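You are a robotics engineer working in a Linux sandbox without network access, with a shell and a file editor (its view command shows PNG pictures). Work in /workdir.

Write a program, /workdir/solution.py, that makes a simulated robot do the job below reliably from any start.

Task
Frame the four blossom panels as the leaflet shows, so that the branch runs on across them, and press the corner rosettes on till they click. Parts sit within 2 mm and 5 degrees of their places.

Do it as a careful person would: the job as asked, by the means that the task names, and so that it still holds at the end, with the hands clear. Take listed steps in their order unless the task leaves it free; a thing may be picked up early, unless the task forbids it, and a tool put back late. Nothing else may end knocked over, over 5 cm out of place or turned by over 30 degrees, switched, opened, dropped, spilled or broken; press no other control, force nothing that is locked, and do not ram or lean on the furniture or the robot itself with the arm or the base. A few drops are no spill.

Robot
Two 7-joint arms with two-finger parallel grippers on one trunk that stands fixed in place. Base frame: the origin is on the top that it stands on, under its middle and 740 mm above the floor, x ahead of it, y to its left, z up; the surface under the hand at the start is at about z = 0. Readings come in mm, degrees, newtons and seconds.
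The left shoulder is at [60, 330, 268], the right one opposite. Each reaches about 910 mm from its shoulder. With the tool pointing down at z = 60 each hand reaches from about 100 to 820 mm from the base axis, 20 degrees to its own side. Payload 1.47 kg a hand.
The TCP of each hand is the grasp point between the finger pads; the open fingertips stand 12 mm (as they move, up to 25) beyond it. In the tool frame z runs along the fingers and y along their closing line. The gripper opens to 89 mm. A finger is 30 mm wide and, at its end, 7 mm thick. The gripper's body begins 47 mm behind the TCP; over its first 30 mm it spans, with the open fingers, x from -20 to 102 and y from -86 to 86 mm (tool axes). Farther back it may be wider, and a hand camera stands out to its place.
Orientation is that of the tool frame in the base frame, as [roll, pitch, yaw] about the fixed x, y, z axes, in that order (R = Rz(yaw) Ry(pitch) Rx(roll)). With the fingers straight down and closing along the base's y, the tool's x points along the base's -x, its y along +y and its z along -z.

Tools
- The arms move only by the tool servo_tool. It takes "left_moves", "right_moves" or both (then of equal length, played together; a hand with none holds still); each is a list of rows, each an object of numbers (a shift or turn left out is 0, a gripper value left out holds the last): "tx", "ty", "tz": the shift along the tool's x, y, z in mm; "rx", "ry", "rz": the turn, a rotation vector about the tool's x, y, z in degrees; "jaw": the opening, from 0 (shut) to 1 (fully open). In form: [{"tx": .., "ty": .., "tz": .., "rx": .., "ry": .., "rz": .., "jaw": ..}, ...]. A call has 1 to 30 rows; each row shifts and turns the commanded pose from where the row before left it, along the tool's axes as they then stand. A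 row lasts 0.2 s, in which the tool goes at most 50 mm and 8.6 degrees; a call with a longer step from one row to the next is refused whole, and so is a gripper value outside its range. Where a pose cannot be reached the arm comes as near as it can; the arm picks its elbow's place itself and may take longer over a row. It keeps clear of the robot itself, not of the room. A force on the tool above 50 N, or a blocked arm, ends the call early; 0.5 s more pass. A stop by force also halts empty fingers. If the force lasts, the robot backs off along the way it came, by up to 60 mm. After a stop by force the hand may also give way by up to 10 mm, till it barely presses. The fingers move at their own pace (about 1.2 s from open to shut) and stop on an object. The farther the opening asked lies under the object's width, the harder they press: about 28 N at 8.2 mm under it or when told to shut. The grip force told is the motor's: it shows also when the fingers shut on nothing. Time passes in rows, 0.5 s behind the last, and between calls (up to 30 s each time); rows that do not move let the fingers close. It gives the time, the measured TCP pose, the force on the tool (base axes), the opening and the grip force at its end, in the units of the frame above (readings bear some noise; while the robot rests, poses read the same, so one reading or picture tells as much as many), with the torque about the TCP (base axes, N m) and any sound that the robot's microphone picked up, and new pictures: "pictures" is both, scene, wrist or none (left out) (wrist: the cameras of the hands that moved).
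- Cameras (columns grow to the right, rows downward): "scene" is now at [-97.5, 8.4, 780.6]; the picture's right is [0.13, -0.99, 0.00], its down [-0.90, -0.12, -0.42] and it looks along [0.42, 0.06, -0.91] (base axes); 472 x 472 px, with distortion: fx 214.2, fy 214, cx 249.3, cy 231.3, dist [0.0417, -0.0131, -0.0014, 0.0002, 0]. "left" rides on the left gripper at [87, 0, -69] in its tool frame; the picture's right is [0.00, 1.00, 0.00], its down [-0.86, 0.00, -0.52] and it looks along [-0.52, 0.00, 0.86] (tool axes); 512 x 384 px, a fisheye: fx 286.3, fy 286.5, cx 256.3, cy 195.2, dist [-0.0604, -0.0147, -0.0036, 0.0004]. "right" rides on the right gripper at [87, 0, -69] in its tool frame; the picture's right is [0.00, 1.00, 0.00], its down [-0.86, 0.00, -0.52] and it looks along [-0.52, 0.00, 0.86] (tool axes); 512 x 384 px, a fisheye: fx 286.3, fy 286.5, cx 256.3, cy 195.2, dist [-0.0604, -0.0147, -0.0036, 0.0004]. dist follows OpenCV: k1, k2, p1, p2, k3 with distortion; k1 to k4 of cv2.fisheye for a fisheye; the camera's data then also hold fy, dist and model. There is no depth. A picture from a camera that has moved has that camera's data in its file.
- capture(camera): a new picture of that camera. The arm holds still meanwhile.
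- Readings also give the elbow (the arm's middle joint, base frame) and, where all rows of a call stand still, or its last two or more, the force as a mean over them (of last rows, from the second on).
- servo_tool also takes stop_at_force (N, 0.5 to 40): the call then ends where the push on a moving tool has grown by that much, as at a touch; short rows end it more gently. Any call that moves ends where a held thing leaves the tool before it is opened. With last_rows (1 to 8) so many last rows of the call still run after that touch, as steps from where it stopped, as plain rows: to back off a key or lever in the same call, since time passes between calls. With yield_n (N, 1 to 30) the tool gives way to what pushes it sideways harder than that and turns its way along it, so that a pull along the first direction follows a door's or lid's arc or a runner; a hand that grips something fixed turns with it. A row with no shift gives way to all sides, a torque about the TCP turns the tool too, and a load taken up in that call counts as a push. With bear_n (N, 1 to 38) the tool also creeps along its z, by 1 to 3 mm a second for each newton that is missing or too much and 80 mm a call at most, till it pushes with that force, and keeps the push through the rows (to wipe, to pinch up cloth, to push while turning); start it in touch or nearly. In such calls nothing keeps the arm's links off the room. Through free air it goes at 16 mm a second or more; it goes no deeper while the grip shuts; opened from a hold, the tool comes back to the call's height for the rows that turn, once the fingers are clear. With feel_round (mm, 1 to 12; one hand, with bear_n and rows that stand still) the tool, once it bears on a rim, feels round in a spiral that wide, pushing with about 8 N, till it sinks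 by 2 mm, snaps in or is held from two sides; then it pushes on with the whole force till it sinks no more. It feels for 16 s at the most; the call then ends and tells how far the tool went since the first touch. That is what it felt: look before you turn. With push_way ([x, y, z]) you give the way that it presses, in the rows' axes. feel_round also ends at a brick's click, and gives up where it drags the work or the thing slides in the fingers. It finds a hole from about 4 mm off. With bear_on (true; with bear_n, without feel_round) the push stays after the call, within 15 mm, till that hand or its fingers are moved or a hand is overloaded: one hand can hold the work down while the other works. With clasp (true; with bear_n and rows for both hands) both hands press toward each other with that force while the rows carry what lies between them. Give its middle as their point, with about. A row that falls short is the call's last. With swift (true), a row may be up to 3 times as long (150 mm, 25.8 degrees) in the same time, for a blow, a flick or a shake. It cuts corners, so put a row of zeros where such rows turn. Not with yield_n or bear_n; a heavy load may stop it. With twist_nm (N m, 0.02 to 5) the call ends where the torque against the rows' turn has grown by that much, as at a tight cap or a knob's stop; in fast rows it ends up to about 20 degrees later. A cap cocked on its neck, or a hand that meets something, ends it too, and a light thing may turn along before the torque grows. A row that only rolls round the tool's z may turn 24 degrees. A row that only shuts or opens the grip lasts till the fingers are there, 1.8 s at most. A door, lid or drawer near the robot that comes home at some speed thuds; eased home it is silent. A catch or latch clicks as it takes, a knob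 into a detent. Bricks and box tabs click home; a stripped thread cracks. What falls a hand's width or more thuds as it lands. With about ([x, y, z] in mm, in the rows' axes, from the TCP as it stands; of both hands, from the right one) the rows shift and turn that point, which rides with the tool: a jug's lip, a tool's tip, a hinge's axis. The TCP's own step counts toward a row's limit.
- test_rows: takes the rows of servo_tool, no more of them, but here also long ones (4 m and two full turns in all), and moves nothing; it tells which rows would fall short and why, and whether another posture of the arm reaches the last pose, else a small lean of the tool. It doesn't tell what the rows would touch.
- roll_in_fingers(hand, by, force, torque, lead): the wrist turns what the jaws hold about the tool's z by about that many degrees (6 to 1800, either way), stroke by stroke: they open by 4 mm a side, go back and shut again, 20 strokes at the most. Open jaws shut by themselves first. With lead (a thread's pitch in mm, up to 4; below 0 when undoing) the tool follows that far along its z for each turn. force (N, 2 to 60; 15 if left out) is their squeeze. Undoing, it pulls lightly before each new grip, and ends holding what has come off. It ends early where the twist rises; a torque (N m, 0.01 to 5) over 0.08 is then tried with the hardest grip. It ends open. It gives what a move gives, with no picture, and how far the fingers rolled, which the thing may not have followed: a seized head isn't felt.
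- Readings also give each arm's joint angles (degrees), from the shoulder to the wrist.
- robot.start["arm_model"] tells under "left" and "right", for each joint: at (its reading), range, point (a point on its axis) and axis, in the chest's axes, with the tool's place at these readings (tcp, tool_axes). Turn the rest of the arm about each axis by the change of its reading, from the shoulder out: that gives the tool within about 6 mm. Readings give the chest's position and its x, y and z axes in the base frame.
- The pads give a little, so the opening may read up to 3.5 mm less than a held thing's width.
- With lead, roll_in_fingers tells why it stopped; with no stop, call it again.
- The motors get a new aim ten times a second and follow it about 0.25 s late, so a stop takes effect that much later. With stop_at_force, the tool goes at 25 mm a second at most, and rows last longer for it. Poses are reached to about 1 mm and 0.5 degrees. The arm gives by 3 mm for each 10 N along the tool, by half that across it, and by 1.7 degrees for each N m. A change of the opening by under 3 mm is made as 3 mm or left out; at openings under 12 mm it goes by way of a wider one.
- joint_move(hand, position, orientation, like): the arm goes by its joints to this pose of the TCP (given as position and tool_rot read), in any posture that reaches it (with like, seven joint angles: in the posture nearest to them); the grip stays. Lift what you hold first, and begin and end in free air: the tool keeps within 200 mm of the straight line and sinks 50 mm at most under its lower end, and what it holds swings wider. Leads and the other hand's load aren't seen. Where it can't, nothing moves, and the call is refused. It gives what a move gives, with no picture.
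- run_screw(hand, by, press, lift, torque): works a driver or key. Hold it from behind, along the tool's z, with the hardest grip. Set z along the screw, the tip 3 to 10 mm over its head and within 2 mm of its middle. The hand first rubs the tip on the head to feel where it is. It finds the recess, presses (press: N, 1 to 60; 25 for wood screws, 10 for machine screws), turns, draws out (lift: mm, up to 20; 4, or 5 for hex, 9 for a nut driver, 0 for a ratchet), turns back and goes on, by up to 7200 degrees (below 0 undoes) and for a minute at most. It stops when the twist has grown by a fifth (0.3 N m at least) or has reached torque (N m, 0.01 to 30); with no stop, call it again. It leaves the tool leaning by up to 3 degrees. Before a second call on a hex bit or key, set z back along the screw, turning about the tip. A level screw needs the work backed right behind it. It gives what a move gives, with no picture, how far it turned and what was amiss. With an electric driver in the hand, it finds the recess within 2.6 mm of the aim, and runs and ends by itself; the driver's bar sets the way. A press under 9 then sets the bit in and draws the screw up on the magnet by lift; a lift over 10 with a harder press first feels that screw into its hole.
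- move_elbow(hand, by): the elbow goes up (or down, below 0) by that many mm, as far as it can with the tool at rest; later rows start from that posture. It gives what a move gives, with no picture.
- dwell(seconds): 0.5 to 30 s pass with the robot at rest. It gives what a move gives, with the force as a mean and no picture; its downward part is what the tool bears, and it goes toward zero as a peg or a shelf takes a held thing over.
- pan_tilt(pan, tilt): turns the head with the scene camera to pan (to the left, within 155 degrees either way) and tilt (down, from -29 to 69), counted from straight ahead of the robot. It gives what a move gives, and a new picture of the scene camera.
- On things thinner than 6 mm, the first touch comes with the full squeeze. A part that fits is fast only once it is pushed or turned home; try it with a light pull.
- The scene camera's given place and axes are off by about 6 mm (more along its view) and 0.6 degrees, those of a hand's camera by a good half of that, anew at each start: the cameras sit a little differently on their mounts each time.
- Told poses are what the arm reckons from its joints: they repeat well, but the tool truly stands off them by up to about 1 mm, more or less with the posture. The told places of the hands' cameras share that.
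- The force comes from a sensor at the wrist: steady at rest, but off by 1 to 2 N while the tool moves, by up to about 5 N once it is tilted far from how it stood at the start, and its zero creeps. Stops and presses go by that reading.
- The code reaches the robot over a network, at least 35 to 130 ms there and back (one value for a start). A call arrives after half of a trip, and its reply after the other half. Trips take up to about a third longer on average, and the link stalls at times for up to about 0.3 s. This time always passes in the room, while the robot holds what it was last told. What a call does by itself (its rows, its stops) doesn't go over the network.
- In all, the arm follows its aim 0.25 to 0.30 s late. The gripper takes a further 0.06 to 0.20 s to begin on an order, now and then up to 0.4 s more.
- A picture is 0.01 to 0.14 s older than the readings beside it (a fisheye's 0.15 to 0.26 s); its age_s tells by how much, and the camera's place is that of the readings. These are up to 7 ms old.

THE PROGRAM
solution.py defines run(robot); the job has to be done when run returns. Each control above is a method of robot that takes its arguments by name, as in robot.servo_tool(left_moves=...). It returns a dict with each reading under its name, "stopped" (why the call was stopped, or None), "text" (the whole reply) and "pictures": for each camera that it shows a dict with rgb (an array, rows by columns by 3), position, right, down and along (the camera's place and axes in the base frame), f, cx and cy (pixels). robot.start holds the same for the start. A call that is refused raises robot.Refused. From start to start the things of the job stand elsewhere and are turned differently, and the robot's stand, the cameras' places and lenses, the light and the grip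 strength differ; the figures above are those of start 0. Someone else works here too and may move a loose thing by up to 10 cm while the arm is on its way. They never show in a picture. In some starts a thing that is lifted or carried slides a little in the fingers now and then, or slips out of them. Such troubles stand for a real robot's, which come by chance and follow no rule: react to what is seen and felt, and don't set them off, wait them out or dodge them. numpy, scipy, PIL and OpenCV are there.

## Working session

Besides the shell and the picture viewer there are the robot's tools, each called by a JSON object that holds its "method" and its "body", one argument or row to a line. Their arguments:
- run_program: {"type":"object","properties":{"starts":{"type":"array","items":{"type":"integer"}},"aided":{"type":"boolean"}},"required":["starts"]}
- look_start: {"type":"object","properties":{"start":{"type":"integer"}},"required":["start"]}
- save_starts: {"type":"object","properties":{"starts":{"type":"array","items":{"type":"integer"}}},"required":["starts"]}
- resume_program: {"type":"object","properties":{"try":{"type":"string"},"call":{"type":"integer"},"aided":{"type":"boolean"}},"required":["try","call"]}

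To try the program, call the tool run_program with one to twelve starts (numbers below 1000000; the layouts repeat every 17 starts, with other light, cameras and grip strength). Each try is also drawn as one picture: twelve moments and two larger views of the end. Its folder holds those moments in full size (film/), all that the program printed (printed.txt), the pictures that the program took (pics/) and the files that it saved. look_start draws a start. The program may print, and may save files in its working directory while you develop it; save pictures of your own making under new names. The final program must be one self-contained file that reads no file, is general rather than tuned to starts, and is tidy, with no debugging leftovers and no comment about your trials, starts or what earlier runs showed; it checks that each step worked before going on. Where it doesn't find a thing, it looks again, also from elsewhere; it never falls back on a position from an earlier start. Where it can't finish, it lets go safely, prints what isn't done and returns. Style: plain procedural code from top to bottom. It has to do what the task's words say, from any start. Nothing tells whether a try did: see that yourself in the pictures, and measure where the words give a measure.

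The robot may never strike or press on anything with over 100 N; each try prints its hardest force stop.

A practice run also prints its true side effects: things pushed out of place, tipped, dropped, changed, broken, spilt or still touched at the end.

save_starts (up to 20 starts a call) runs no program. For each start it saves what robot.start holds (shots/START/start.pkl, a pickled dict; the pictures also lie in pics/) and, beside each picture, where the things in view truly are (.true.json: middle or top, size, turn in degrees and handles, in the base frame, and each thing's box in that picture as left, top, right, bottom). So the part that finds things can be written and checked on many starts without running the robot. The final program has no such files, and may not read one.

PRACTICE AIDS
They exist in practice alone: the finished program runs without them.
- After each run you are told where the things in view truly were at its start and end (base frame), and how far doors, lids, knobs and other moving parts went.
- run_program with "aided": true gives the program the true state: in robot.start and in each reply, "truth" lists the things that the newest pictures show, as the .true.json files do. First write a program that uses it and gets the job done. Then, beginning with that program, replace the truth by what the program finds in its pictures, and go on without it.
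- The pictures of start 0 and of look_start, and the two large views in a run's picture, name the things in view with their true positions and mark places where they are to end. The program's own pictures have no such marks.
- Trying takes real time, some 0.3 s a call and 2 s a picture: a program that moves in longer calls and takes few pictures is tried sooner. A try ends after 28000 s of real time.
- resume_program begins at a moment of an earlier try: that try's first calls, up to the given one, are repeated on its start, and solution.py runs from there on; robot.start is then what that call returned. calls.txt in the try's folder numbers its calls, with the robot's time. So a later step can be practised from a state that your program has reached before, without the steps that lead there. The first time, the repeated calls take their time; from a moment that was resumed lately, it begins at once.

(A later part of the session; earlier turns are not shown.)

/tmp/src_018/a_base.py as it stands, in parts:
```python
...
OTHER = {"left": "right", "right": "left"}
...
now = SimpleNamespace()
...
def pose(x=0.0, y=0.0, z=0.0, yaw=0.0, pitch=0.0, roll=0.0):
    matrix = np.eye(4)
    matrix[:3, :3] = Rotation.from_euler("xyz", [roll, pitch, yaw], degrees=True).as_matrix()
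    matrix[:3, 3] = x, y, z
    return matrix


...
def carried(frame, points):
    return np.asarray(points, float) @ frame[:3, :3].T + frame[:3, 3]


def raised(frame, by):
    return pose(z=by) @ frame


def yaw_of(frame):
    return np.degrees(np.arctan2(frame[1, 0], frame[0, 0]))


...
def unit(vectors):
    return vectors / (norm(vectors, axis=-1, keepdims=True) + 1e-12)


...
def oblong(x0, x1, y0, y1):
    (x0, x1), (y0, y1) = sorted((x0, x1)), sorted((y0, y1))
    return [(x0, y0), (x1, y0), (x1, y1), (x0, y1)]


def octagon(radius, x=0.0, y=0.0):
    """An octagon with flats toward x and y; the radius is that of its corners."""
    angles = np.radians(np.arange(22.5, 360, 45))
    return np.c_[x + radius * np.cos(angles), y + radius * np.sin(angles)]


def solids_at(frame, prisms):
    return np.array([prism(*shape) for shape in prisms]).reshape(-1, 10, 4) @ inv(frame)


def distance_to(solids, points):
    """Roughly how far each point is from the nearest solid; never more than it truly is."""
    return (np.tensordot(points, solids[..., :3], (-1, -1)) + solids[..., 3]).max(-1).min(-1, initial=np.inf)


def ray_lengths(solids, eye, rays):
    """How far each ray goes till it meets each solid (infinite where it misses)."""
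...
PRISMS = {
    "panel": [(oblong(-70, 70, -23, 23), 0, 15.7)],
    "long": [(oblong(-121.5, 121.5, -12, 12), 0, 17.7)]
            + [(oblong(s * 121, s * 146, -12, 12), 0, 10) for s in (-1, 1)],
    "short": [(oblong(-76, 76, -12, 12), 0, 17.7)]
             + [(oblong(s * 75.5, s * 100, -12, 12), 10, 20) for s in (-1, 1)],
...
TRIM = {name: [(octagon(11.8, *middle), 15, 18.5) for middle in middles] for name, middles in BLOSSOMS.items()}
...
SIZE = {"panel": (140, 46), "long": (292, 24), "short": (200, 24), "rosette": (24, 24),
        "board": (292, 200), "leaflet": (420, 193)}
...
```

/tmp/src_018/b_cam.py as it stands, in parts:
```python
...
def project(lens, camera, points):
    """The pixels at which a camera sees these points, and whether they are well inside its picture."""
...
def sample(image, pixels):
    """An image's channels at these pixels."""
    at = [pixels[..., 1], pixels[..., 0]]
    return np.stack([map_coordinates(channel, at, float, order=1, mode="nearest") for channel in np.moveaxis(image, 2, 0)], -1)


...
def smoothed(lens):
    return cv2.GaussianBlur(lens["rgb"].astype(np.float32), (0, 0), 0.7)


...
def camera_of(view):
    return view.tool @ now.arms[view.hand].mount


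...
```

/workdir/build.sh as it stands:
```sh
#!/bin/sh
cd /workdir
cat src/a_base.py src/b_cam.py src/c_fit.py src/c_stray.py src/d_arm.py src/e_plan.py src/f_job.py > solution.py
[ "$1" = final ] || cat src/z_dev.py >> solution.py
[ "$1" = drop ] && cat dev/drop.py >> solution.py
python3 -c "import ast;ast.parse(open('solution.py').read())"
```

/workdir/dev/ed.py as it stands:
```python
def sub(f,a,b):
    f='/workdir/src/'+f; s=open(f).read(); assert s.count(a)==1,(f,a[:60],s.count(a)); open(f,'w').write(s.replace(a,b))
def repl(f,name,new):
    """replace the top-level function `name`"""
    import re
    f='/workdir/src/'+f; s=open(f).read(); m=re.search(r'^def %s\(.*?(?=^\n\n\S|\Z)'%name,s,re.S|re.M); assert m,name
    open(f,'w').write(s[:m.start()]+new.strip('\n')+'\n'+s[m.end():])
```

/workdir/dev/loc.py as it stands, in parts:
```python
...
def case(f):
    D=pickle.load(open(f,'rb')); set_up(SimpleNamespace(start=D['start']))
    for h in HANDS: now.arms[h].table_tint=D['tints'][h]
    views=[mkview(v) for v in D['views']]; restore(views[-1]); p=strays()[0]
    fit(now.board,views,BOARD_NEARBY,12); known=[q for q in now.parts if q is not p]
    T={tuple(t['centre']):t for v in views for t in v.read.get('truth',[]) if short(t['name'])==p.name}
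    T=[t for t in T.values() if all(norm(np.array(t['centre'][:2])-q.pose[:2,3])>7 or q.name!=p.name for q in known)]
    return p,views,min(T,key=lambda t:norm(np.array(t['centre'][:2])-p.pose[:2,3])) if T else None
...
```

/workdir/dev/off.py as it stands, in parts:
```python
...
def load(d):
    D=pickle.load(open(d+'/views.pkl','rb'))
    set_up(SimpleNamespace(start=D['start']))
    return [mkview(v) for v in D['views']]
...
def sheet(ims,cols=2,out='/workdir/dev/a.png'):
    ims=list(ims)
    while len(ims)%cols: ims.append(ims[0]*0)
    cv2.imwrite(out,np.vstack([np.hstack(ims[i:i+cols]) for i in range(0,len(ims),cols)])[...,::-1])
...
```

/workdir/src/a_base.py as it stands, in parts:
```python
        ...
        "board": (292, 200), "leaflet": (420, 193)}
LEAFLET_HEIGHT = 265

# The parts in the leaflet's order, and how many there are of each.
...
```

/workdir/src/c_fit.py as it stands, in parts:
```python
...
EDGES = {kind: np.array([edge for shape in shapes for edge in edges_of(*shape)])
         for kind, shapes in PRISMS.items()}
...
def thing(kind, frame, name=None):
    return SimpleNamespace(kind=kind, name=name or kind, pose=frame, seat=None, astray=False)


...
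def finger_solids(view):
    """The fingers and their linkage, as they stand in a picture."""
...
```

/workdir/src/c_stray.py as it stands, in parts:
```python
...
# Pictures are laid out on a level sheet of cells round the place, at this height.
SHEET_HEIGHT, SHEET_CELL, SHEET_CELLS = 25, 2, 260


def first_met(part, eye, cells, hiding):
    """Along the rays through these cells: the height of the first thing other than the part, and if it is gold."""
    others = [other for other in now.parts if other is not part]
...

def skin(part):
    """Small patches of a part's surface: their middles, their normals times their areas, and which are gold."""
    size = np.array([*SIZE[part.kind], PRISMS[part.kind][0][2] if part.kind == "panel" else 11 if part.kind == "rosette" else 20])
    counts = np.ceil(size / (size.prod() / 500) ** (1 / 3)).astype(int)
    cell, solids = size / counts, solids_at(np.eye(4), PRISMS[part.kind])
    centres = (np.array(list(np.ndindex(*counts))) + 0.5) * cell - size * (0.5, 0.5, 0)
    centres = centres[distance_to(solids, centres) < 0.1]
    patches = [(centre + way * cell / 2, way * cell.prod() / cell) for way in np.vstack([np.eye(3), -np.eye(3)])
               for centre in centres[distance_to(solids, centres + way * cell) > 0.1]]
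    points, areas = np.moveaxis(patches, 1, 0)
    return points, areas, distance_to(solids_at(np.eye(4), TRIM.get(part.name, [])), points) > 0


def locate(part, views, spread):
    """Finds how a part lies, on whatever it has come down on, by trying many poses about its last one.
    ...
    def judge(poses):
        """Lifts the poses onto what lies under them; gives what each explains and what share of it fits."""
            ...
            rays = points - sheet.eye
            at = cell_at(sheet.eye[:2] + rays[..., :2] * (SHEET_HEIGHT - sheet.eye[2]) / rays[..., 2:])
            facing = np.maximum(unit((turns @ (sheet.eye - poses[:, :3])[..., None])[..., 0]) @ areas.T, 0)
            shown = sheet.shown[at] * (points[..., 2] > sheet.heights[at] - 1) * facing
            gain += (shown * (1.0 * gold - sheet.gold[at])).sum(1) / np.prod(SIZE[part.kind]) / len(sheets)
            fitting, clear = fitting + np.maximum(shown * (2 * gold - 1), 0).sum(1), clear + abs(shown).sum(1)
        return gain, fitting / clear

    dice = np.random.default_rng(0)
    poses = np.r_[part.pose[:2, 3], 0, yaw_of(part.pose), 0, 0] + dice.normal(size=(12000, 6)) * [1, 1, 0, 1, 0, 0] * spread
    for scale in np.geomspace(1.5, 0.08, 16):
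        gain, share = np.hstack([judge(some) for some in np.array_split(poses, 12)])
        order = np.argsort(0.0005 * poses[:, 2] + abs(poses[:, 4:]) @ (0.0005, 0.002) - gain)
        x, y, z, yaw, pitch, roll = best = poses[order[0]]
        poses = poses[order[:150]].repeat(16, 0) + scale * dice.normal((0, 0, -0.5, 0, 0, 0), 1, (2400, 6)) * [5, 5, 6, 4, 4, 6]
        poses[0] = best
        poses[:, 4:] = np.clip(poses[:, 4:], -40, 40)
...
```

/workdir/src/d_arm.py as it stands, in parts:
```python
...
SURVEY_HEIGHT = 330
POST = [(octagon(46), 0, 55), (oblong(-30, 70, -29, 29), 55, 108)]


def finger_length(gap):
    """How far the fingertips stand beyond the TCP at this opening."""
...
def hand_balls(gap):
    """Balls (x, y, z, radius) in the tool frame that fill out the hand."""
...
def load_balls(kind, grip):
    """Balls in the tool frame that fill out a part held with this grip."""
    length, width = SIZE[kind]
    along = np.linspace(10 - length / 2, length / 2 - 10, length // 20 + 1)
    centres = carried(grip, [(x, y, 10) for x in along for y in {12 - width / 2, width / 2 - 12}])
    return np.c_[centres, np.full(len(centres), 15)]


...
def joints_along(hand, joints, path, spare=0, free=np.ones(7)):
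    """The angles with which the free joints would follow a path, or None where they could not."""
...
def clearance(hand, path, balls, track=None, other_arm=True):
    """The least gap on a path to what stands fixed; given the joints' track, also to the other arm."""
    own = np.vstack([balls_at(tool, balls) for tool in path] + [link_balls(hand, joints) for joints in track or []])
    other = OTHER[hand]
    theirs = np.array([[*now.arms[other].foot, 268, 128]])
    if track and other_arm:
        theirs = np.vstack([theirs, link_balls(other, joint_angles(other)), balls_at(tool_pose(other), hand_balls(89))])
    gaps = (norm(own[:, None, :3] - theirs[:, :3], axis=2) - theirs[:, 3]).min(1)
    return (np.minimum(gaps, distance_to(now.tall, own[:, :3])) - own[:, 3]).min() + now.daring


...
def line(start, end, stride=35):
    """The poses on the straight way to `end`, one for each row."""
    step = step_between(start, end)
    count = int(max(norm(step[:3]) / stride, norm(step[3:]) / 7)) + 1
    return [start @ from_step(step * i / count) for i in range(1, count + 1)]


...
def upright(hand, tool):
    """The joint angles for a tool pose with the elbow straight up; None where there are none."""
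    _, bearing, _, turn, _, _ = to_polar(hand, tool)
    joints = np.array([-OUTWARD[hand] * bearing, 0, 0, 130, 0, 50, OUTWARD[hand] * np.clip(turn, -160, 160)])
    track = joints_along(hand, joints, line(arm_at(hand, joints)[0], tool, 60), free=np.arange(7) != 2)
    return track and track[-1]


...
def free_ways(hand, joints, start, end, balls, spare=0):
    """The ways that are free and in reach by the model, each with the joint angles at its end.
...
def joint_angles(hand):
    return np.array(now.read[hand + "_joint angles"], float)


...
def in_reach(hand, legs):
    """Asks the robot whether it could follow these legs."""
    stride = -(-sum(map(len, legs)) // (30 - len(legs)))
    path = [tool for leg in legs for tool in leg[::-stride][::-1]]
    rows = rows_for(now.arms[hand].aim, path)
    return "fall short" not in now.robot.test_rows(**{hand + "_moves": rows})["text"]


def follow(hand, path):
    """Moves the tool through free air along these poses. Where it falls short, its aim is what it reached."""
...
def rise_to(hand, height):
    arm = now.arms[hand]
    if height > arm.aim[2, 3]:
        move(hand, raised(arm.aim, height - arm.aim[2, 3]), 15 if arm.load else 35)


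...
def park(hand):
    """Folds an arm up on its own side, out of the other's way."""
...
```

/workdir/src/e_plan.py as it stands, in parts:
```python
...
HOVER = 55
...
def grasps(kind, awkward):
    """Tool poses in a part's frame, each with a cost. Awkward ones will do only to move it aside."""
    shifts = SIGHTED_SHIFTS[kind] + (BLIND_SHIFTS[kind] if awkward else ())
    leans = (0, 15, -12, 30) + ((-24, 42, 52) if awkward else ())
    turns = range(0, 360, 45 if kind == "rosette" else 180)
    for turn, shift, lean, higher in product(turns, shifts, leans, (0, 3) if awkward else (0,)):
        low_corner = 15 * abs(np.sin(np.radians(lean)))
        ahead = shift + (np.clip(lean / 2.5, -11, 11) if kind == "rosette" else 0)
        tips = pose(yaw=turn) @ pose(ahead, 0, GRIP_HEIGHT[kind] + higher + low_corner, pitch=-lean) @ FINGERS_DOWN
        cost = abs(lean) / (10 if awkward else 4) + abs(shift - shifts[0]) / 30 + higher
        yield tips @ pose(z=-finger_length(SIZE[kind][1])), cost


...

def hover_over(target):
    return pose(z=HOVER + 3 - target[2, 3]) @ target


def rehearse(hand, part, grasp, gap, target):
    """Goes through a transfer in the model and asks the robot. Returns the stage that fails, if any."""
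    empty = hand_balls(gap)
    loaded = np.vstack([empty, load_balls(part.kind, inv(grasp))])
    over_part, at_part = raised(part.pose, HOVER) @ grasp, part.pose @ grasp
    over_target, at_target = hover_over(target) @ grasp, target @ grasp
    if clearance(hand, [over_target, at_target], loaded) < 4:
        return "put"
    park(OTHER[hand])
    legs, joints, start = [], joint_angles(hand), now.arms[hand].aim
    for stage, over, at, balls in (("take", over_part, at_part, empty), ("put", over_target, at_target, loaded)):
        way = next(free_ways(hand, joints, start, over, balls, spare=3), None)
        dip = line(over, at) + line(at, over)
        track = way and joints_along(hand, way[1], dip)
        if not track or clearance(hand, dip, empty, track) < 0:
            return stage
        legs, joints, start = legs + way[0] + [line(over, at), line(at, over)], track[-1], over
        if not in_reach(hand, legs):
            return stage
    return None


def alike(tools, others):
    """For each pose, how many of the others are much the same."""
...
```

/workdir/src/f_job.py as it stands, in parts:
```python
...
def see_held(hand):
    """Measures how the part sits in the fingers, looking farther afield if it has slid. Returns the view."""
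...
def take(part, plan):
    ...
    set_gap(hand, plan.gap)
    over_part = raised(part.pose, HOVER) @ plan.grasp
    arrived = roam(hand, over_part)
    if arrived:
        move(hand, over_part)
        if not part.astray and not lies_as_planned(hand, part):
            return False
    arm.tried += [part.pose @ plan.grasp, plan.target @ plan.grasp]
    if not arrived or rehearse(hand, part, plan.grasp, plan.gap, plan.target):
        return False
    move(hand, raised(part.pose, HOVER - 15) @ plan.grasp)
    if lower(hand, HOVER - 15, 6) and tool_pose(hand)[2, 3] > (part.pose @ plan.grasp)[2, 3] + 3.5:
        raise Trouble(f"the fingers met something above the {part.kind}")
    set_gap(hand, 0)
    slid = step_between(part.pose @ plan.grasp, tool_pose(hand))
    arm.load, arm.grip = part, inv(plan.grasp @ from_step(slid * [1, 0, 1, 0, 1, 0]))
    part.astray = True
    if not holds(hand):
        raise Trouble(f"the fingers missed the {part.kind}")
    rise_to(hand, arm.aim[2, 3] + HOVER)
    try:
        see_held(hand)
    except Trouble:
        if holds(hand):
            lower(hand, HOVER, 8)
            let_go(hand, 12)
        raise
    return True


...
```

```bash
cd /workdir && export PYTHONPATH=dev:$PYTHONPATH; cp -r src /tmp/src_021; cat dev/loc.py; python3 - <<'E'
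from ed import *
# --- feet
sub('d_arm.py','''POST = [(octagon(46), 0, 55), (oblong(-30, 70, -29, 29), 55, 108)]
''','''POST = [(octagon(46), 0, 55), (oblong(-30, 70, -29, 29), 55, 108)]
# A load is filled out with balls of this radius, and catches on an arm's foot within this much of its axis.
LOAD_RADIUS, FOOT_RADIUS = 15, 72
''')
sub('d_arm.py','np.full(len(centres), 15)]','np.full(len(centres), LOAD_RADIUS)]')
sub('d_arm.py','''    gaps = (norm(own[:, None, :3] - theirs[:, :3], axis=2) - theirs[:, 3]).min(1)
    return (np.minimum(gaps, distance_to(now.tall, own[:, :3])) - own[:, 3]).min() + now.daring''','''    gaps = [(norm(own[:, None, :3] - theirs[:, :3], axis=2) - theirs[:, 3]).min(1), distance_to(now.tall, own[:, :3])]
    gaps += [norm(own[:, :2] - arm.foot, axis=1) - FOOT_RADIUS * (own[:, 3] == LOAD_RADIUS) for arm in now.arms.values()]
    return (np.min(gaps, axis=0) - own[:, 3]).min() + now.daring''')
sub('e_plan.py','''def hover_over(target):
    return pose(z=HOVER + 3 - target[2, 3]) @ target
''','''def hover_over(target):
    return raised(target, HOVER + (3 - target[2, 3] if target[2, 2] > 0.8 else 20))


def way_up(part, tool):
    """The way on which a tool lifts a part; one that lies at an arm's foot is drawn away from it first."""
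    outline = carried(part.pose, EDGES[part.kind][:, 0])[:, :2]
    away = min((point - arm.foot for point in outline for arm in now.arms.values()), key=norm)
    clear = pose(*unit(away) * max(FOOT_RADIUS + 25 - norm(away), 0), 4) @ tool
    return line(tool, clear, 8) + line(clear, raised(clear, HOVER - 4), 15)
''')
repl('e_plan.py','rehearse','''
def rehearse(hand, part, grasp, gap, target):
    """Goes through a transfer in the model and asks the robot. Returns the stage that fails, if any."""
    empty = hand_balls(gap)
    loaded = np.vstack([empty, load_balls(part.kind, inv(grasp))])
    over_part, at_part = raised(part.pose, HOVER) @ grasp, part.pose @ grasp
    over_target, at_target = hover_over(target) @ grasp, target @ grasp
    if clearance(hand, [over_target, at_target], loaded) < 4:
        return "put"
    park(OTHER[hand])
    legs, joints, start = [], joint_angles(hand), now.arms[hand].aim
    for stage, over, at, up, balls in (("take", over_part, at_part, way_up(part, at_part), empty),
                                       ("put", over_target, at_target, line(at_target, over_target), loaded)):
        way = next(free_ways(hand, joints, start, over, balls, spare=3), None)
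        dip = line(over, at) + up
        track = way and joints_along(hand, way[1], dip)
        if not track or clearance(hand, dip, empty, track) < 0:
            return stage
        legs, joints, start = legs + way[0] + [line(over, at), up], track[-1], up[-1]
        if not in_reach(hand, legs):
            return stage
    return None
''')
sub('e_plan.py','((-24, 42, 52) if awkward','((-24, -32, 42, 52) if awkward')
sub('f_job.py','''    rise_to(hand, arm.aim[2, 3] + HOVER)
    try:
        see_held(hand)
    except''','''    follow(hand, way_up(part, arm.aim))
    try:
        if not part.fallen:
            see_held(hand)
    except''')
sub('f_job.py','''    if not arrived or rehearse(''','''    now.daring += 2
    if not arrived or rehearse(''')
# --- tumbled parts
sub('c_fit.py','seat=None, astray=False)','seat=None, astray=False, fallen=False, rest=(0, 0))')
sub('a_base.py','''LEAFLET_HEIGHT = 265
''','''THICKNESS = {"panel": 15.7, "long": 20, "short": 20, "rosette": 11}
LEAFLET_HEIGHT = 265
''')
sub('c_stray.py','''SHEET_HEIGHT, SHEET_CELL, SHEET_CELLS = 25, 2, 260
''','''SHEET_HEIGHT, SHEET_CELL, SHEET_CELLS = 25, 2, 260
# The ways in which a part may come to rest, as pitch and roll; the first is upright.
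RESTS = {"panel": [(0, 0), (180, 0)], "rosette": [(0, 0), (90, 0), (160, 0)],
         "long": [(0, 0), (0, 90), (0, -90), (0, 180)], "short": [(0, 0), (0, 90), (0, -90), (0, 180)]}
''')
repl('c_stray.py','skin','''
def skin(part):
    """Small patches of a part's surface: their places from its middle, normals times areas, and which are gold."""
    size = np.array([*SIZE[part.kind], THICKNESS[part.kind]])
    counts = np.ceil(size / (size.prod() / 500) ** (1 / 3)).astype(int)
    cell, underside = size / counts, pose(z=-size[2] / 2)
    solids = solids_at(underside, PRISMS[part.kind])
    centres = (np.array(list(np.ndindex(*counts))) + 0.5) * cell - size / 2
    centres = centres[distance_to(solids, centres) < 0.1]
    patches = [(centre + way * cell / 2, way * cell.prod() / cell) for way in np.vstack([np.eye(3), -np.eye(3)])
               for centre in centres[distance_to(solids, centres + way * cell) > 0.1]]
    points, areas = np.moveaxis(patches, 1, 0)
    return points, areas, distance_to(solids_at(underside, TRIM.get(part.name, [])), points) > 0
''')
s=open('src/c_stray.py').read()
i=s.index('    dice = np.random')
s=s[:i]+'''    dice, found = np.random.default_rng(0), []
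    for rest in RESTS[part.kind]:
        poses = np.r_[part.pose[:2, 3], 0, yaw_of(part.pose), rest] + dice.normal(size=(8000, 6)) * [1, 1, 0, 1, 0, 0] * spread
        poses[::2, 3] += 180
        for scale in np.geomspace(1.5, 0.08, 16):
            gain, share = np.hstack([judge(some) for some in np.array_split(poses, 8)])
            merit = gain - 0.0005 * poses[:, 2] - abs(poses[:, 4:] - rest) @ (0.0005, 0.002) - 0.01 * any(rest)
            order = np.argsort(-merit)
            best = poses[order[0]]
            poses = poses[order[:80]].repeat(16, 0) + scale * dice.normal((0, 0, -0.5, 0, 0, 0), 1, (1280, 6)) * [5, 5, 6, 4, 4, 6]
            poses[0] = best
            poses[:, 4:] = rest + np.clip(poses[:, 4:] - rest, -40, 40)
        found.append((merit[order[0]], gain[order[0]], share[order[0]], rest, best))
    _, gain, share, rest, best = max(found, key=lambda result: result[0])
    now.debug = gain, share, *[f[0] for f in found]
    if gain < 0.015 or share < 0.75:
        return False
    part.pose = pose(*best) @ pose(0, 0, 0, 0, *rest).T @ pose(z=-THICKNESS[part.kind] / 2)
    part.fallen, part.rest = True, rest
    return True
'''
open('src/c_stray.py','w').write(s)
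E
./build.sh final; ls dev/cases | wc -l
```

```text
# usage: loc.py GLOB : re-runs locate on saved cases and compares with the truth
from off import *
def case(f):
    D=pickle.load(open(f,'rb')); set_up(SimpleNamespace(start=D['start']))
    for h in HANDS: now.arms[h].table_tint=D['tints'][h]
    views=[mkview(v) for v in D['views']]; restore(views[-1]); p=strays()[0]
    fit(now.board,views,BOARD_NEARBY,12); known=[q for q in now.parts if q is not p]
    T={tuple(t['centre']):t for v in views for t in v.read.get('truth',[]) if short(t['name'])==p.name}
    T=[t for t in T.values() if all(norm(np.array(t['centre'][:2])-q.pose[:2,3])>7 or q.name!=p.name for q in known)]
    return p,views,min(T,key=lambda t:norm(np.array(t['centre'][:2])-p.pose[:2,3])) if T else None
if __name__=='__main__':
  for f in sorted(f for g in sys.argv[1:] for f in glob.glob('dev/cases/%s*'%g)):
    p,views,t=case(f); g=p.pose; t0=time.time(); ok=locate(p,views,55); c=carried(p.pose,[0,0,{'rosette':7.5,'panel':9.3}.get(p.kind,10)])
    tilt=np.degrees(np.arccos(p.pose[2,2]))
    s='%s %s %s %.0fs'%(f[10:-4],'ok' if ok else 'NO',now.debug,time.time()-t0)
    if t: s+=' err %s tilt %.0f true %s z0 %.0f %s'%((c-t['centre']).round(),tilt,t['tilt'],t['foot_top_z'][0],'<<<' if abs(tilt-t['tilt'])>45 else '')
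    print(s,flush=True)
51
```

```bash
cd /workdir && export PYTHONPATH=dev:$PYTHONPATH; python3 - <<'E'
from ed import *
sub('d_arm.py','''    gaps = [(norm(own[:, None, :3] - theirs[:, :3], axis=2) - theirs[:, 3]).min(1), distance_to(now.tall, own[:, :3])]
    gaps += [norm(own[:, :2] - arm.foot, axis=1) - FOOT_RADIUS * (own[:, 3] == LOAD_RADIUS) for arm in now.arms.values()]
    return (np.min(gaps, axis=0) - own[:, 3]).min() + now.daring''','''    load = own[own[:, 3] == LOAD_RADIUS]
    gaps = [(norm(own[:, None, :3] - theirs[:, :3], axis=2) - theirs[:, 3]).min(1) - own[:, 3],
            distance_to(now.tall, own[:, :3]) - own[:, 3]]
    gaps += [norm(load[:, :2] - arm.foot, axis=1) - FOOT_RADIUS - LOAD_RADIUS for arm in now.arms.values()]
    return np.concatenate(gaps).min() + now.daring''')
s=open('dev/loc.py').read()
s=s.replace("g=p.pose; t0=time.time(); ok=locate(p,views,55); c=carried(p.pose,[0,0,{'rosette':7.5,'panel':9.3}.get(p.kind,10)])\n    tilt=np.degrees(np.arccos(p.pose[2,2]))",
"p.rest=(0,0); t0=time.time(); ok=locate(p,views,55); P=p.pose@pose(z=THICKNESS[p.kind]/2)@pose(0,0,0,0,*p.rest); c=carried(P,[0,0,{'rosette':2,'panel':1.4}.get(p.kind,0)])\n    tilt=np.degrees(np.arccos(P[2,2]))").replace("now.debug,time","np.round(now.debug,2),time")
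open('dev/loc.py','w').write(s)
E
./build.sh final; (python3 dev/loc.py rosette panel > /tmp/l1.txt 2>&1 &  python3 dev/loc.py long short > /tmp/l2.txt 2>&1; wait); cat /tmp/l1.txt /tmp/l2.txt
```

```text
Still running in the background as job /tmp/bash_jobs.1000/08954405ed94 (pid 6628).
```

```bash
cd /workdir; cat /tmp/l1.txt /tmp/l2.txt | cut -c1-170
```

```text
panel_020_120_023 ok [0.57 0.89 0.56 0.45] 20s err [-1.  0.  2.] tilt 1 true 0 z0 12 
panel_020_120_066 ok [0.63 0.94 0.58 0.48] 18s err [-1.  1. -1.] tilt 19 true 22 z0 9 
panel_020_120_081 ok [0.47 0.8  0.46 0.38] 24s err [1. 1. 2.] tilt 1 true 0 z0 12 
panel_020_120_087 ok [0.45 0.79 0.44 0.36] 21s err [0. 0. 2.] tilt 1 true 0 z0 12 
panel_020_122_023 ok [0.67 0.93 0.65 0.57] 24s err [ 0. -0.  2.] tilt 0 true 0 z0 12 
panel_020_122_044 ok [0.7  0.94 0.69 0.62] 20s err [ 0. -1.  2.] tilt 0 true 0 z0 12 
panel_020_122_059 ok [0.54 0.93 0.53 0.29] 23s err [2. 3. 2.] tilt 1 true 0 z0 12 
panel_020_122_065 ok [0.55 0.94 0.54 0.3 ] 23s err [2. 3. 2.] tilt 1 true 0 z0 12 
panel_020_127_023 ok [0.51 0.89 0.5  0.27] 20s err [ 3. -0.  2.] tilt 3 true 0 z0 12 
panel_020_127_045 ok [0.64 0.94 0.63 0.51] 22s err [-0.  1.  2.] tilt 1 true 0 z0 0 
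panel_020_127_063 ok [0.9  1.   0.71 0.88] 21s err [ 1.  1. -2.] tilt 180 true 173 z0 8 
panel_020_127_096 ok [0.88 0.99 0.69 0.86] 22s err [-1.  1. -1.] tilt 179 true 180 z0 9 
panel_020_127_117 ok [0.58 0.94 0.56 0.44] 20s err [-0. -1.  1.] tilt 7 true 8 z0 12 
rosette_019_116_092 ok [0.41 0.96 0.39 0.19 0.31] 14s err [-1. -1.  1.] tilt 1 true 0 z0 32 
rosette_019_116_095 ok [0.42 0.94 0.4  0.22 0.31] 12s err [-1.  1. -0.] tilt 4 true 0 z0 32 
rosette_020_120_194 ok [0.59 0.94 0.33 0.57 0.39] 21s err [ 0. -1.  0.] tilt 94 true 90 z0 -5 
rosette_020_120_222 ok [0.57 0.92 0.28 0.55 0.42] 18s err [3. 4. 1.] tilt 99 true 87 z0 -5 
rosette_020_120_240 ok [0.34 0.91 0.32 0.2  0.28] 18s err [1. 0. 1.] tilt 2 true 10 z0 24 
rosette_020_120_335 ok [0.88 0.96 0.79 0.8  0.86] 22s err [ 0. -0. -1.] tilt 161 true 159 z0 -6 
rosette_020_120_346 ok [0.44 0.99 0.32 0.41 0.42] 21s err [ 0. -3. -1.] tilt 163 true 130 z0 16 
rosette_020_120_352 ok [0.5  0.98 0.47 0.44 0.49] 20s err [ 1.  1. -1.] tilt 161 true 159 z0 -6 
rosette_020_127_301 ok [0.91 0.98 0.82 0.79 0.89] 22s err [ 0.  1. -1.] tilt 158 true 159 z0 -6 
rosette_020_127_307 ok [0.78 0.96 0.68 0.69 0.76] 17s err [ 1. -0. -0.] tilt 151 true 159 z0 -6 
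rosette_020_127_375 ok [0.91 0.97 0.81 0.75 0.89] 20s err [ 0.  0. -1.] tilt 158 true 159 z0 -6 
long_019_117_056 ok [1.06 1.   1.05 0.86 0.86 0.93] 39s err [ 0. -1.  1.] tilt 1 true 0 z0 0 
long_020_120_102 ok [0.9  0.98 0.88 0.82 0.82 0.83] 43s err [-1.  3. -0.] tilt 7 true 99 z0 -1 <<<
long_020_120_108 ok [0.91 0.96 0.88 0.87 0.87 0.84] 42s err [-2.  4. -0.] tilt 8 true 98 z0 -1 <<<
long_020_120_114 ok [0.89 0.95 0.87 0.85 0.85 0.82] 42s err [ 1. -2. -0.] tilt 7 true 98 z0 -1 <<<
long_020_120_120 ok [0.88 0.94 0.85 0.84 0.84 0.81] 38s err [ 0. -0.  1.] tilt 8 true 99 z0 -1 <<<
long_020_120_126 ok [0.98 0.99 0.96 0.83 0.83 0.87] 38s err [-1. -0. -0.] tilt 7 true 33 z0 0 
long_020_120_141 ok [0.99 0.99 0.94 0.82 0.82 0.85] 40s err [0. 1. 0.] tilt 18 true 14 z0 0 
long_020_122_080 ok [0.78 0.99 0.75 0.65 0.65 0.7 ] 37s err [ 4.  0. -2.] tilt 2 true 37 z0 24 
long_020_122_086 ok [0.54 0.96 0.51 0.49 0.49 0.47] 33s err [-1.  2. -0.] tilt 1 true 90 z0 28 <<<
long_020_122_092 ok [0.63 0.96 0.61 0.58 0.58 0.56] 28s err [ 2.  1. -0.] tilt 1 true 89 z0 24 <<<
long_020_122_098 ok [1.06 0.99 1.05 0.84 0.84 0.92] 36s err [-1. -1.  2.] tilt 2 true 7 z0 7 
long_020_122_105 ok [1.02 1.   1.01 0.83 0.83 0.92] 33s err [ 1. -1.  1.] tilt 2 true 0 z0 0 
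long_020_122_129 ok [1.03 0.99 1.02 0.82 0.82 0.9 ] 35s err [1. 0. 1.] tilt 1 true 0 z0 0 
long_020_127_143 ok [0.5  0.98 0.46 0.46 0.46 0.45] 33s err [1. 5. 1.] tilt 88 true 90 z0 28 
long_020_127_149 ok [0.57 0.99 0.55 0.45 0.45 0.5 ] 25s err [-0.  1.  1.] tilt 0 true 0 z0 28 
long_020_127_164 ok [0.94 0.98 0.92 0.91 0.9  0.91] 25s err [ 2.  3. -5.] tilt 5 true 66 z0 0 <<<
long_020_127_170 ok [0.98 0.99 0.96 0.86 0.86 0.95] 26s err [-2.  4.  2.] tilt 7 true 170 z0 -2 <<<
long_020_127_205 ok [0.89 0.99 0.88 0.76 0.76 0.87] 24s err [-0.  2.  3.] tilt 1 true 180 z0 12 <<<
short_019_113_077 ok [0.45 0.98 0.45 0.42 0.42 0.38] 13s err [ 1. -1.  1.] tilt 0 true 0 z0 0 
short_019_113_080 ok [0.86 0.97 0.85 0.83 0.82 0.76] 13s err [0. 0. 1.] tilt 0 true 0 z0 0 
short_019_113_083 ok [0.7  0.97 0.69 0.67 0.67 0.62] 13s err [1. 1. 1.] tilt 1 true 0 z0 0 
short_020_120_156 ok [0.54 0.99 0.51 0.44 0.44 0.49] 20s err [-1.  1.  1.] tilt 4 true 3 z0 23 
short_020_120_171 ok [0.3  1.   0.27 0.19 0.19 0.23] 20s err [0. 0. 1.] tilt 2 true 3 z0 24 
short_020_120_178 ok [0.28 0.98 0.26 0.19 0.19 0.21] 21s err [ 1. -1.  1.] tilt 2 true 3 z0 24 
short_020_122_164 ok [0.84 0.96 0.8  0.75 0.78 0.81] 22s err [ 0. -1. -1.] tilt 165 true 47 z0 -7 <<<
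short_020_127_223 ok [0.81 0.99 0.79 0.67 0.67 0.76] 21s err [1. 0. 1.] tilt 11 true 11 z0 7 
short_020_127_248 ok [0.56 0.99 0.54 0.46 0.46 0.51] 23s err [-1. -0.  1.] tilt 3 true 3 z0 27 
```

```bash
cd /workdir && export PYTHONPATH=dev:$PYTHONPATH; python3 - <<'E'
from ed import *
sub('c_stray.py','''    points, areas = np.moveaxis(patches, 1, 0)
''','''    points, areas = np.moveaxis(patches, 1, 0)
    points += np.random.default_rng(0).uniform(-0.5, 0.5, points.shape) * cell * (areas == 0)
''')
sub('c_stray.py','size=(8000, 6)','size=(6000, 6)')
sub('c_stray.py','np.geomspace(1.5, 0.08, 16)','np.geomspace(1.5, 0.08, 14)')
sub('c_stray.py','order[:80]].repeat(16, 0)','order[:60]].repeat(16, 0)')
sub('c_stray.py','(1280, 6)','(960, 6)')
E
./build.sh final; export OMP_NUM_THREADS=1 OPENBLAS_NUM_THREADS=1; (python3 dev/loc.py long_019 long_020_120 long_020_122 > /tmp/l1.txt 2>&1 &  python3 dev/loc.py long_020_127 short > /tmp/l2.txt 2>&1; wait); cat /tmp/l1.txt /tmp/l2.txt | cut -c1-150
```

```text
long_019_117_056 ok [0.98 0.97 0.97 0.83 0.82 0.89] 17s err [ 1. -1.  1.] tilt 0 true 0 z0 0 
long_020_120_102 ok [0.8  0.94 0.79 0.77 0.77 0.76] 16s err [-1. -0.  0.] tilt 3 true 99 z0 -1 <<<
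long_020_120_108 ok [0.85 0.98 0.79 0.82 0.81 0.77] 16s err [-1.  1.  1.] tilt 94 true 98 z0 -1 
long_020_120_114 ok [0.83 0.98 0.76 0.8  0.78 0.75] 18s err [-0.  0.  1.] tilt 95 true 98 z0 -1 
long_020_120_120 ok [0.83 0.98 0.76 0.81 0.8  0.75] 18s err [-1.  1.  2.] tilt 93 true 99 z0 -1 
long_020_120_126 ok [0.93 0.97 0.91 0.8  0.8  0.84] 17s err [ 0. -3. -1.] tilt 5 true 33 z0 0 
long_020_120_141 ok [0.94 0.98 0.89 0.8  0.8  0.84] 17s err [-0.  1.  0.] tilt 16 true 14 z0 0 
long_020_122_080 ok [0.74 0.97 0.72 0.64 0.63 0.68] 18s err [ 5.  1. -3.] tilt 2 true 37 z0 24 
long_020_122_086 ok [0.5  0.98 0.46 0.47 0.46 0.44] 17s err [ 3. -0.  1.] tilt 89 true 90 z0 28 
long_020_122_092 ok [0.58 0.94 0.56 0.55 0.54 0.52] 16s err [ 4. -0. -1.] tilt 1 true 89 z0 24 <<<
long_020_122_098 ok [1.   0.97 0.98 0.82 0.83 0.89] 17s err [-0. -1.  2.] tilt 6 true 7 z0 7 
long_020_122_105 ok [0.95 0.98 0.95 0.81 0.81 0.88] 18s err [ 0. -0.  1.] tilt 0 true 0 z0 0 
long_020_122_129 ok [0.98 0.98 0.97 0.8  0.79 0.87] 18s err [2. 0. 1.] tilt 0 true 0 z0 0 
long_020_127_143 ok [0.47 0.97 0.42 0.44 0.43 0.42] 17s err [0. 7. 1.] tilt 90 true 90 z0 28 
long_020_127_149 ok [0.54 0.98 0.52 0.44 0.45 0.48] 16s err [ 0. -0.  1.] tilt 1 true 0 z0 28 
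long_020_127_164 ok [0.89 0.97 0.88 0.86 0.85 0.87] 17s err [ 4.  1. -6.] tilt 3 true 66 z0 0 <<<
long_020_127_170 ok [0.98 0.98 0.95 0.84 0.84 0.93] 18s err [-3.  5.  2.] tilt 9 true 170 z0 -2 <<<
long_020_127_205 ok [0.87 0.98 0.86 0.74 0.74 0.85] 17s err [0. 4. 2.] tilt 0 true 180 z0 12 <<<
short_019_113_077 ok [0.45 0.95 0.44 0.41 0.41 0.38] 9s err [ 1. -2.  1.] tilt 0 true 0 z0 0 
short_019_113_080 ok [0.86 0.95 0.86 0.8  0.82 0.77] 9s err [ 0. -0.  1.] tilt 0 true 0 z0 0 
short_019_113_083 ok [0.7  0.95 0.7  0.65 0.65 0.62] 9s err [1. 1. 1.] tilt 0 true 0 z0 0 
short_020_120_156 ok [0.51 0.98 0.49 0.43 0.41 0.47] 17s err [0. 0. 1.] tilt 3 true 3 z0 23 
short_020_120_171 ok [0.28 0.98 0.26 0.18 0.17 0.21] 16s err [-2. -0.  1.] tilt 3 true 3 z0 24 
short_020_120_178 ok [0.26 0.98 0.24 0.16 0.16 0.18] 15s err [ 0. -0.  1.] tilt 1 true 3 z0 24 
short_020_122_164 ok [0.82 0.95 0.78 0.73 0.72 0.79] 15s err [ 0. -1. -1.] tilt 165 true 47 z0 -7 <<<
short_020_127_223 ok [0.78 0.97 0.76 0.64 0.65 0.74] 16s err [ 0.  1. -0.] tilt 10 true 11 z0 7 
short_020_127_248 ok [0.55 0.99 0.52 0.45 0.45 0.5 ] 16s err [-1.  0.  0.] tilt 3 true 3 z0 27 
```

```bash
cd /workdir && export PYTHONPATH=dev:$PYTHONPATH; python3 - <<'E'
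from loc import *
ims=[]
for f in ('long_020_127_205','long_020_127_170','long_020_120_102'):
    p,views,t=case('dev/cases/%s.pkl'%f); print(f,len(views),t, [camera_of(v)[:3,3].round().tolist() for v in views])
    c=np.array(t['centre'],float)
    vs=sorted(views,key=lambda v:norm(camera_of(v)[:3,3]-c))[:3]
    for v in vs: ims.append(np.clip(v.lens['rgb']*1.3,0,255).astype(np.uint8)[::-1,::-1])
sheet(ims,cols=3)
E
```

```text
long_020_127_205 6 {'name': 'long gilt moulding', 'centre': [425.0, -41.0, 22.0], 'size': [292.0, 24.0, 20.0], 'yaw': -88.0, 'tilt': 180, 'foot_top_z': [12.0, 32.0]} [[422.0, -126.0, 211.0], [508.0, -15.0, 211.0], [375.0, 27.0, 211.0], [341.0, -41.0, 215.0], [457.0, -121.0, 215.0], [492.0, 15.0, 215.0]]
long_020_127_170 6 {'name': 'long gilt moulding', 'centre': [469.0, -30.0, 23.0], 'size': [292.0, 24.0, 20.0], 'yaw': 118.0, 'tilt': 170, 'foot_top_z': [-2.0, 47.0]} [[469.0, -111.0, 212.0], [559.0, -4.0, 212.0], [429.0, 45.0, 211.0], [391.0, -33.0, 214.0], [514.0, -103.0, 215.0], [538.0, 35.0, 214.0]]
long_020_120_102 6 {'name': 'long gilt moulding', 'centre': [456.0, 154.0, 20.0], 'size': [292.0, 24.0, 20.0], 'yaw': -71.0, 'tilt': 99, 'foot_top_z': [-1.0, 41.0]} [[375.0, 56.0, 211.0], [494.0, 132.0, 211.0], [381.0, 218.0, 210.0], [476.0, 92.0, 202.0], [426.0, 214.0, 203.0], [328.0, 126.0, 202.0]]
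```

View /workdir/dev/a.png

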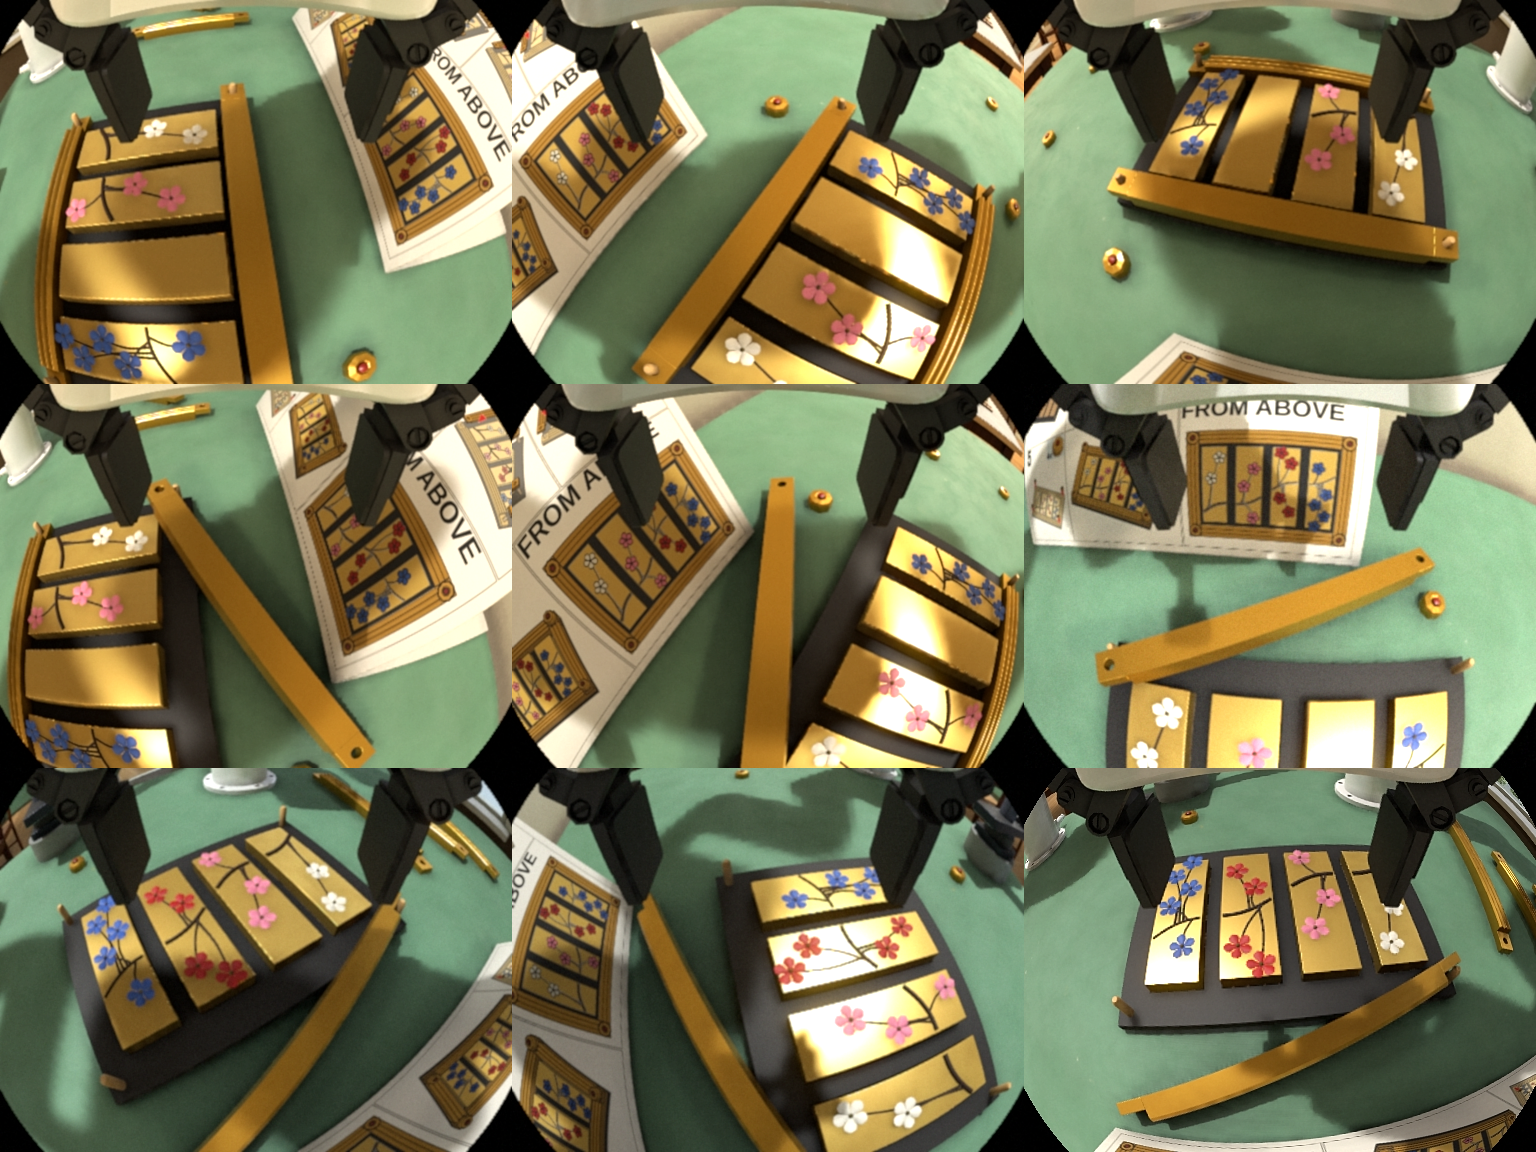

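```bash
cd /workdir && export PYTHONPATH=dev:$PYTHONPATH OMP_NUM_THREADS=1; cat > /tmp/st.py <<'E'
from loc import *
for f in sorted(f for g in sys.argv[1:] for f in glob.glob('dev/cases/%s*'%g)):
    p,views,t=case(f)
    if t is None: continue
    S.RESTS[p.kind]=[(0,0)]; locate(p,views,55)
    pts=carried(p.pose,[(x,y,19) for x in range(-70,71,5) for y in (-5,-2.5,0,2.5,5)]); out=[]
    for v in views:
        px,seen=project(v.lens,camera_of(v),pts); eye=camera_of(v)[:3,3]
        seen&=ray_lengths(np.vstack([finger_solids(v),now.tall]),eye,pts-eye).min(1)>1
        L=np.log(smoothed(v.lens)[...,:1]+10)[...,0]
        m=cv2.GaussianBlur(abs(L-cv2.GaussianBlur(L,(0,0),1.5)),(0,0),1.5)
        if seen.sum()>20: out.append(int(1000*np.median(sample(m[...,None],px[seen]))))
    print(f[10:-4],'tilt',t['tilt'],out,flush=True)
E
(python3 /tmp/st.py long_019 long_020_120 long_020_122 > /tmp/l1.txt 2>&1 &  python3 /tmp/st.py long_020_127 short > /tmp/l2.txt 2>&1; wait); cat /tmp/l1.txt /tmp/l2.txt | cut -c1-150
```

```text
long_019_117_056 tilt 0 [29, 45, 33, 40, 32, 18]
long_020_120_102 tilt 99 [9, 3, 3, 4, 3, 11]
long_020_120_108 tilt 98 [4, 3, 4, 4, 3, 3]
long_020_120_114 tilt 98 [5, 2, 2, 3, 4, 4]
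long_020_120_120 tilt 99 [4, 4, 5, 4, 2, 2]
long_020_120_126 tilt 33 [63, 71, 89, 18, 64, 29]
long_020_120_141 tilt 14 [20, 37, 50, 22, 30, 36]
long_020_122_080 tilt 37 [23, 42, 18, 30, 21, 12]
long_020_122_086 tilt 90 [5, 6, 5, 1, 2, 1]
long_020_122_092 tilt 89 [3, 1, 1, 6, 6, 5]
long_020_122_098 tilt 7 [30, 37, 20, 39, 35, 33]
long_020_122_105 tilt 0 [28, 37, 39, 29, 41, 30]
long_020_122_129 tilt 0 [33, 44, 40, 39, 36, 57]
long_020_127_143 tilt 90 [4, 5, 4, 3, 3, 2]
long_020_127_149 tilt 0 [18, 32, 32, 42, 24, 43]
long_020_127_164 tilt 66 [12, 3, 34, 39, 9, 6]
long_020_127_170 tilt 170 [2, 2, 1, 3, 4, 2]
long_020_127_205 tilt 180 [2, 2, 1, 3, 3, 1]
short_019_113_077 tilt 0 [48, 28, 58]
short_019_113_080 tilt 0 [62, 18, 68]
short_019_113_083 tilt 0 [43, 21, 75]
short_020_120_156 tilt 3 [21, 26, 46, 26, 38, 22]
short_020_120_171 tilt 3 [26, 34, 51, 36, 35, 26]
short_020_120_178 tilt 3 [31, 40, 20, 32, 32, 56]
short_020_122_164 tilt 47 [17, 48, 26, 36, 21, 11]
short_020_127_223 tilt 11 [19, 25, 37, 35, 34, 23]
short_020_127_248 tilt 3 [43, 37, 56, 36, 26, 44]
```

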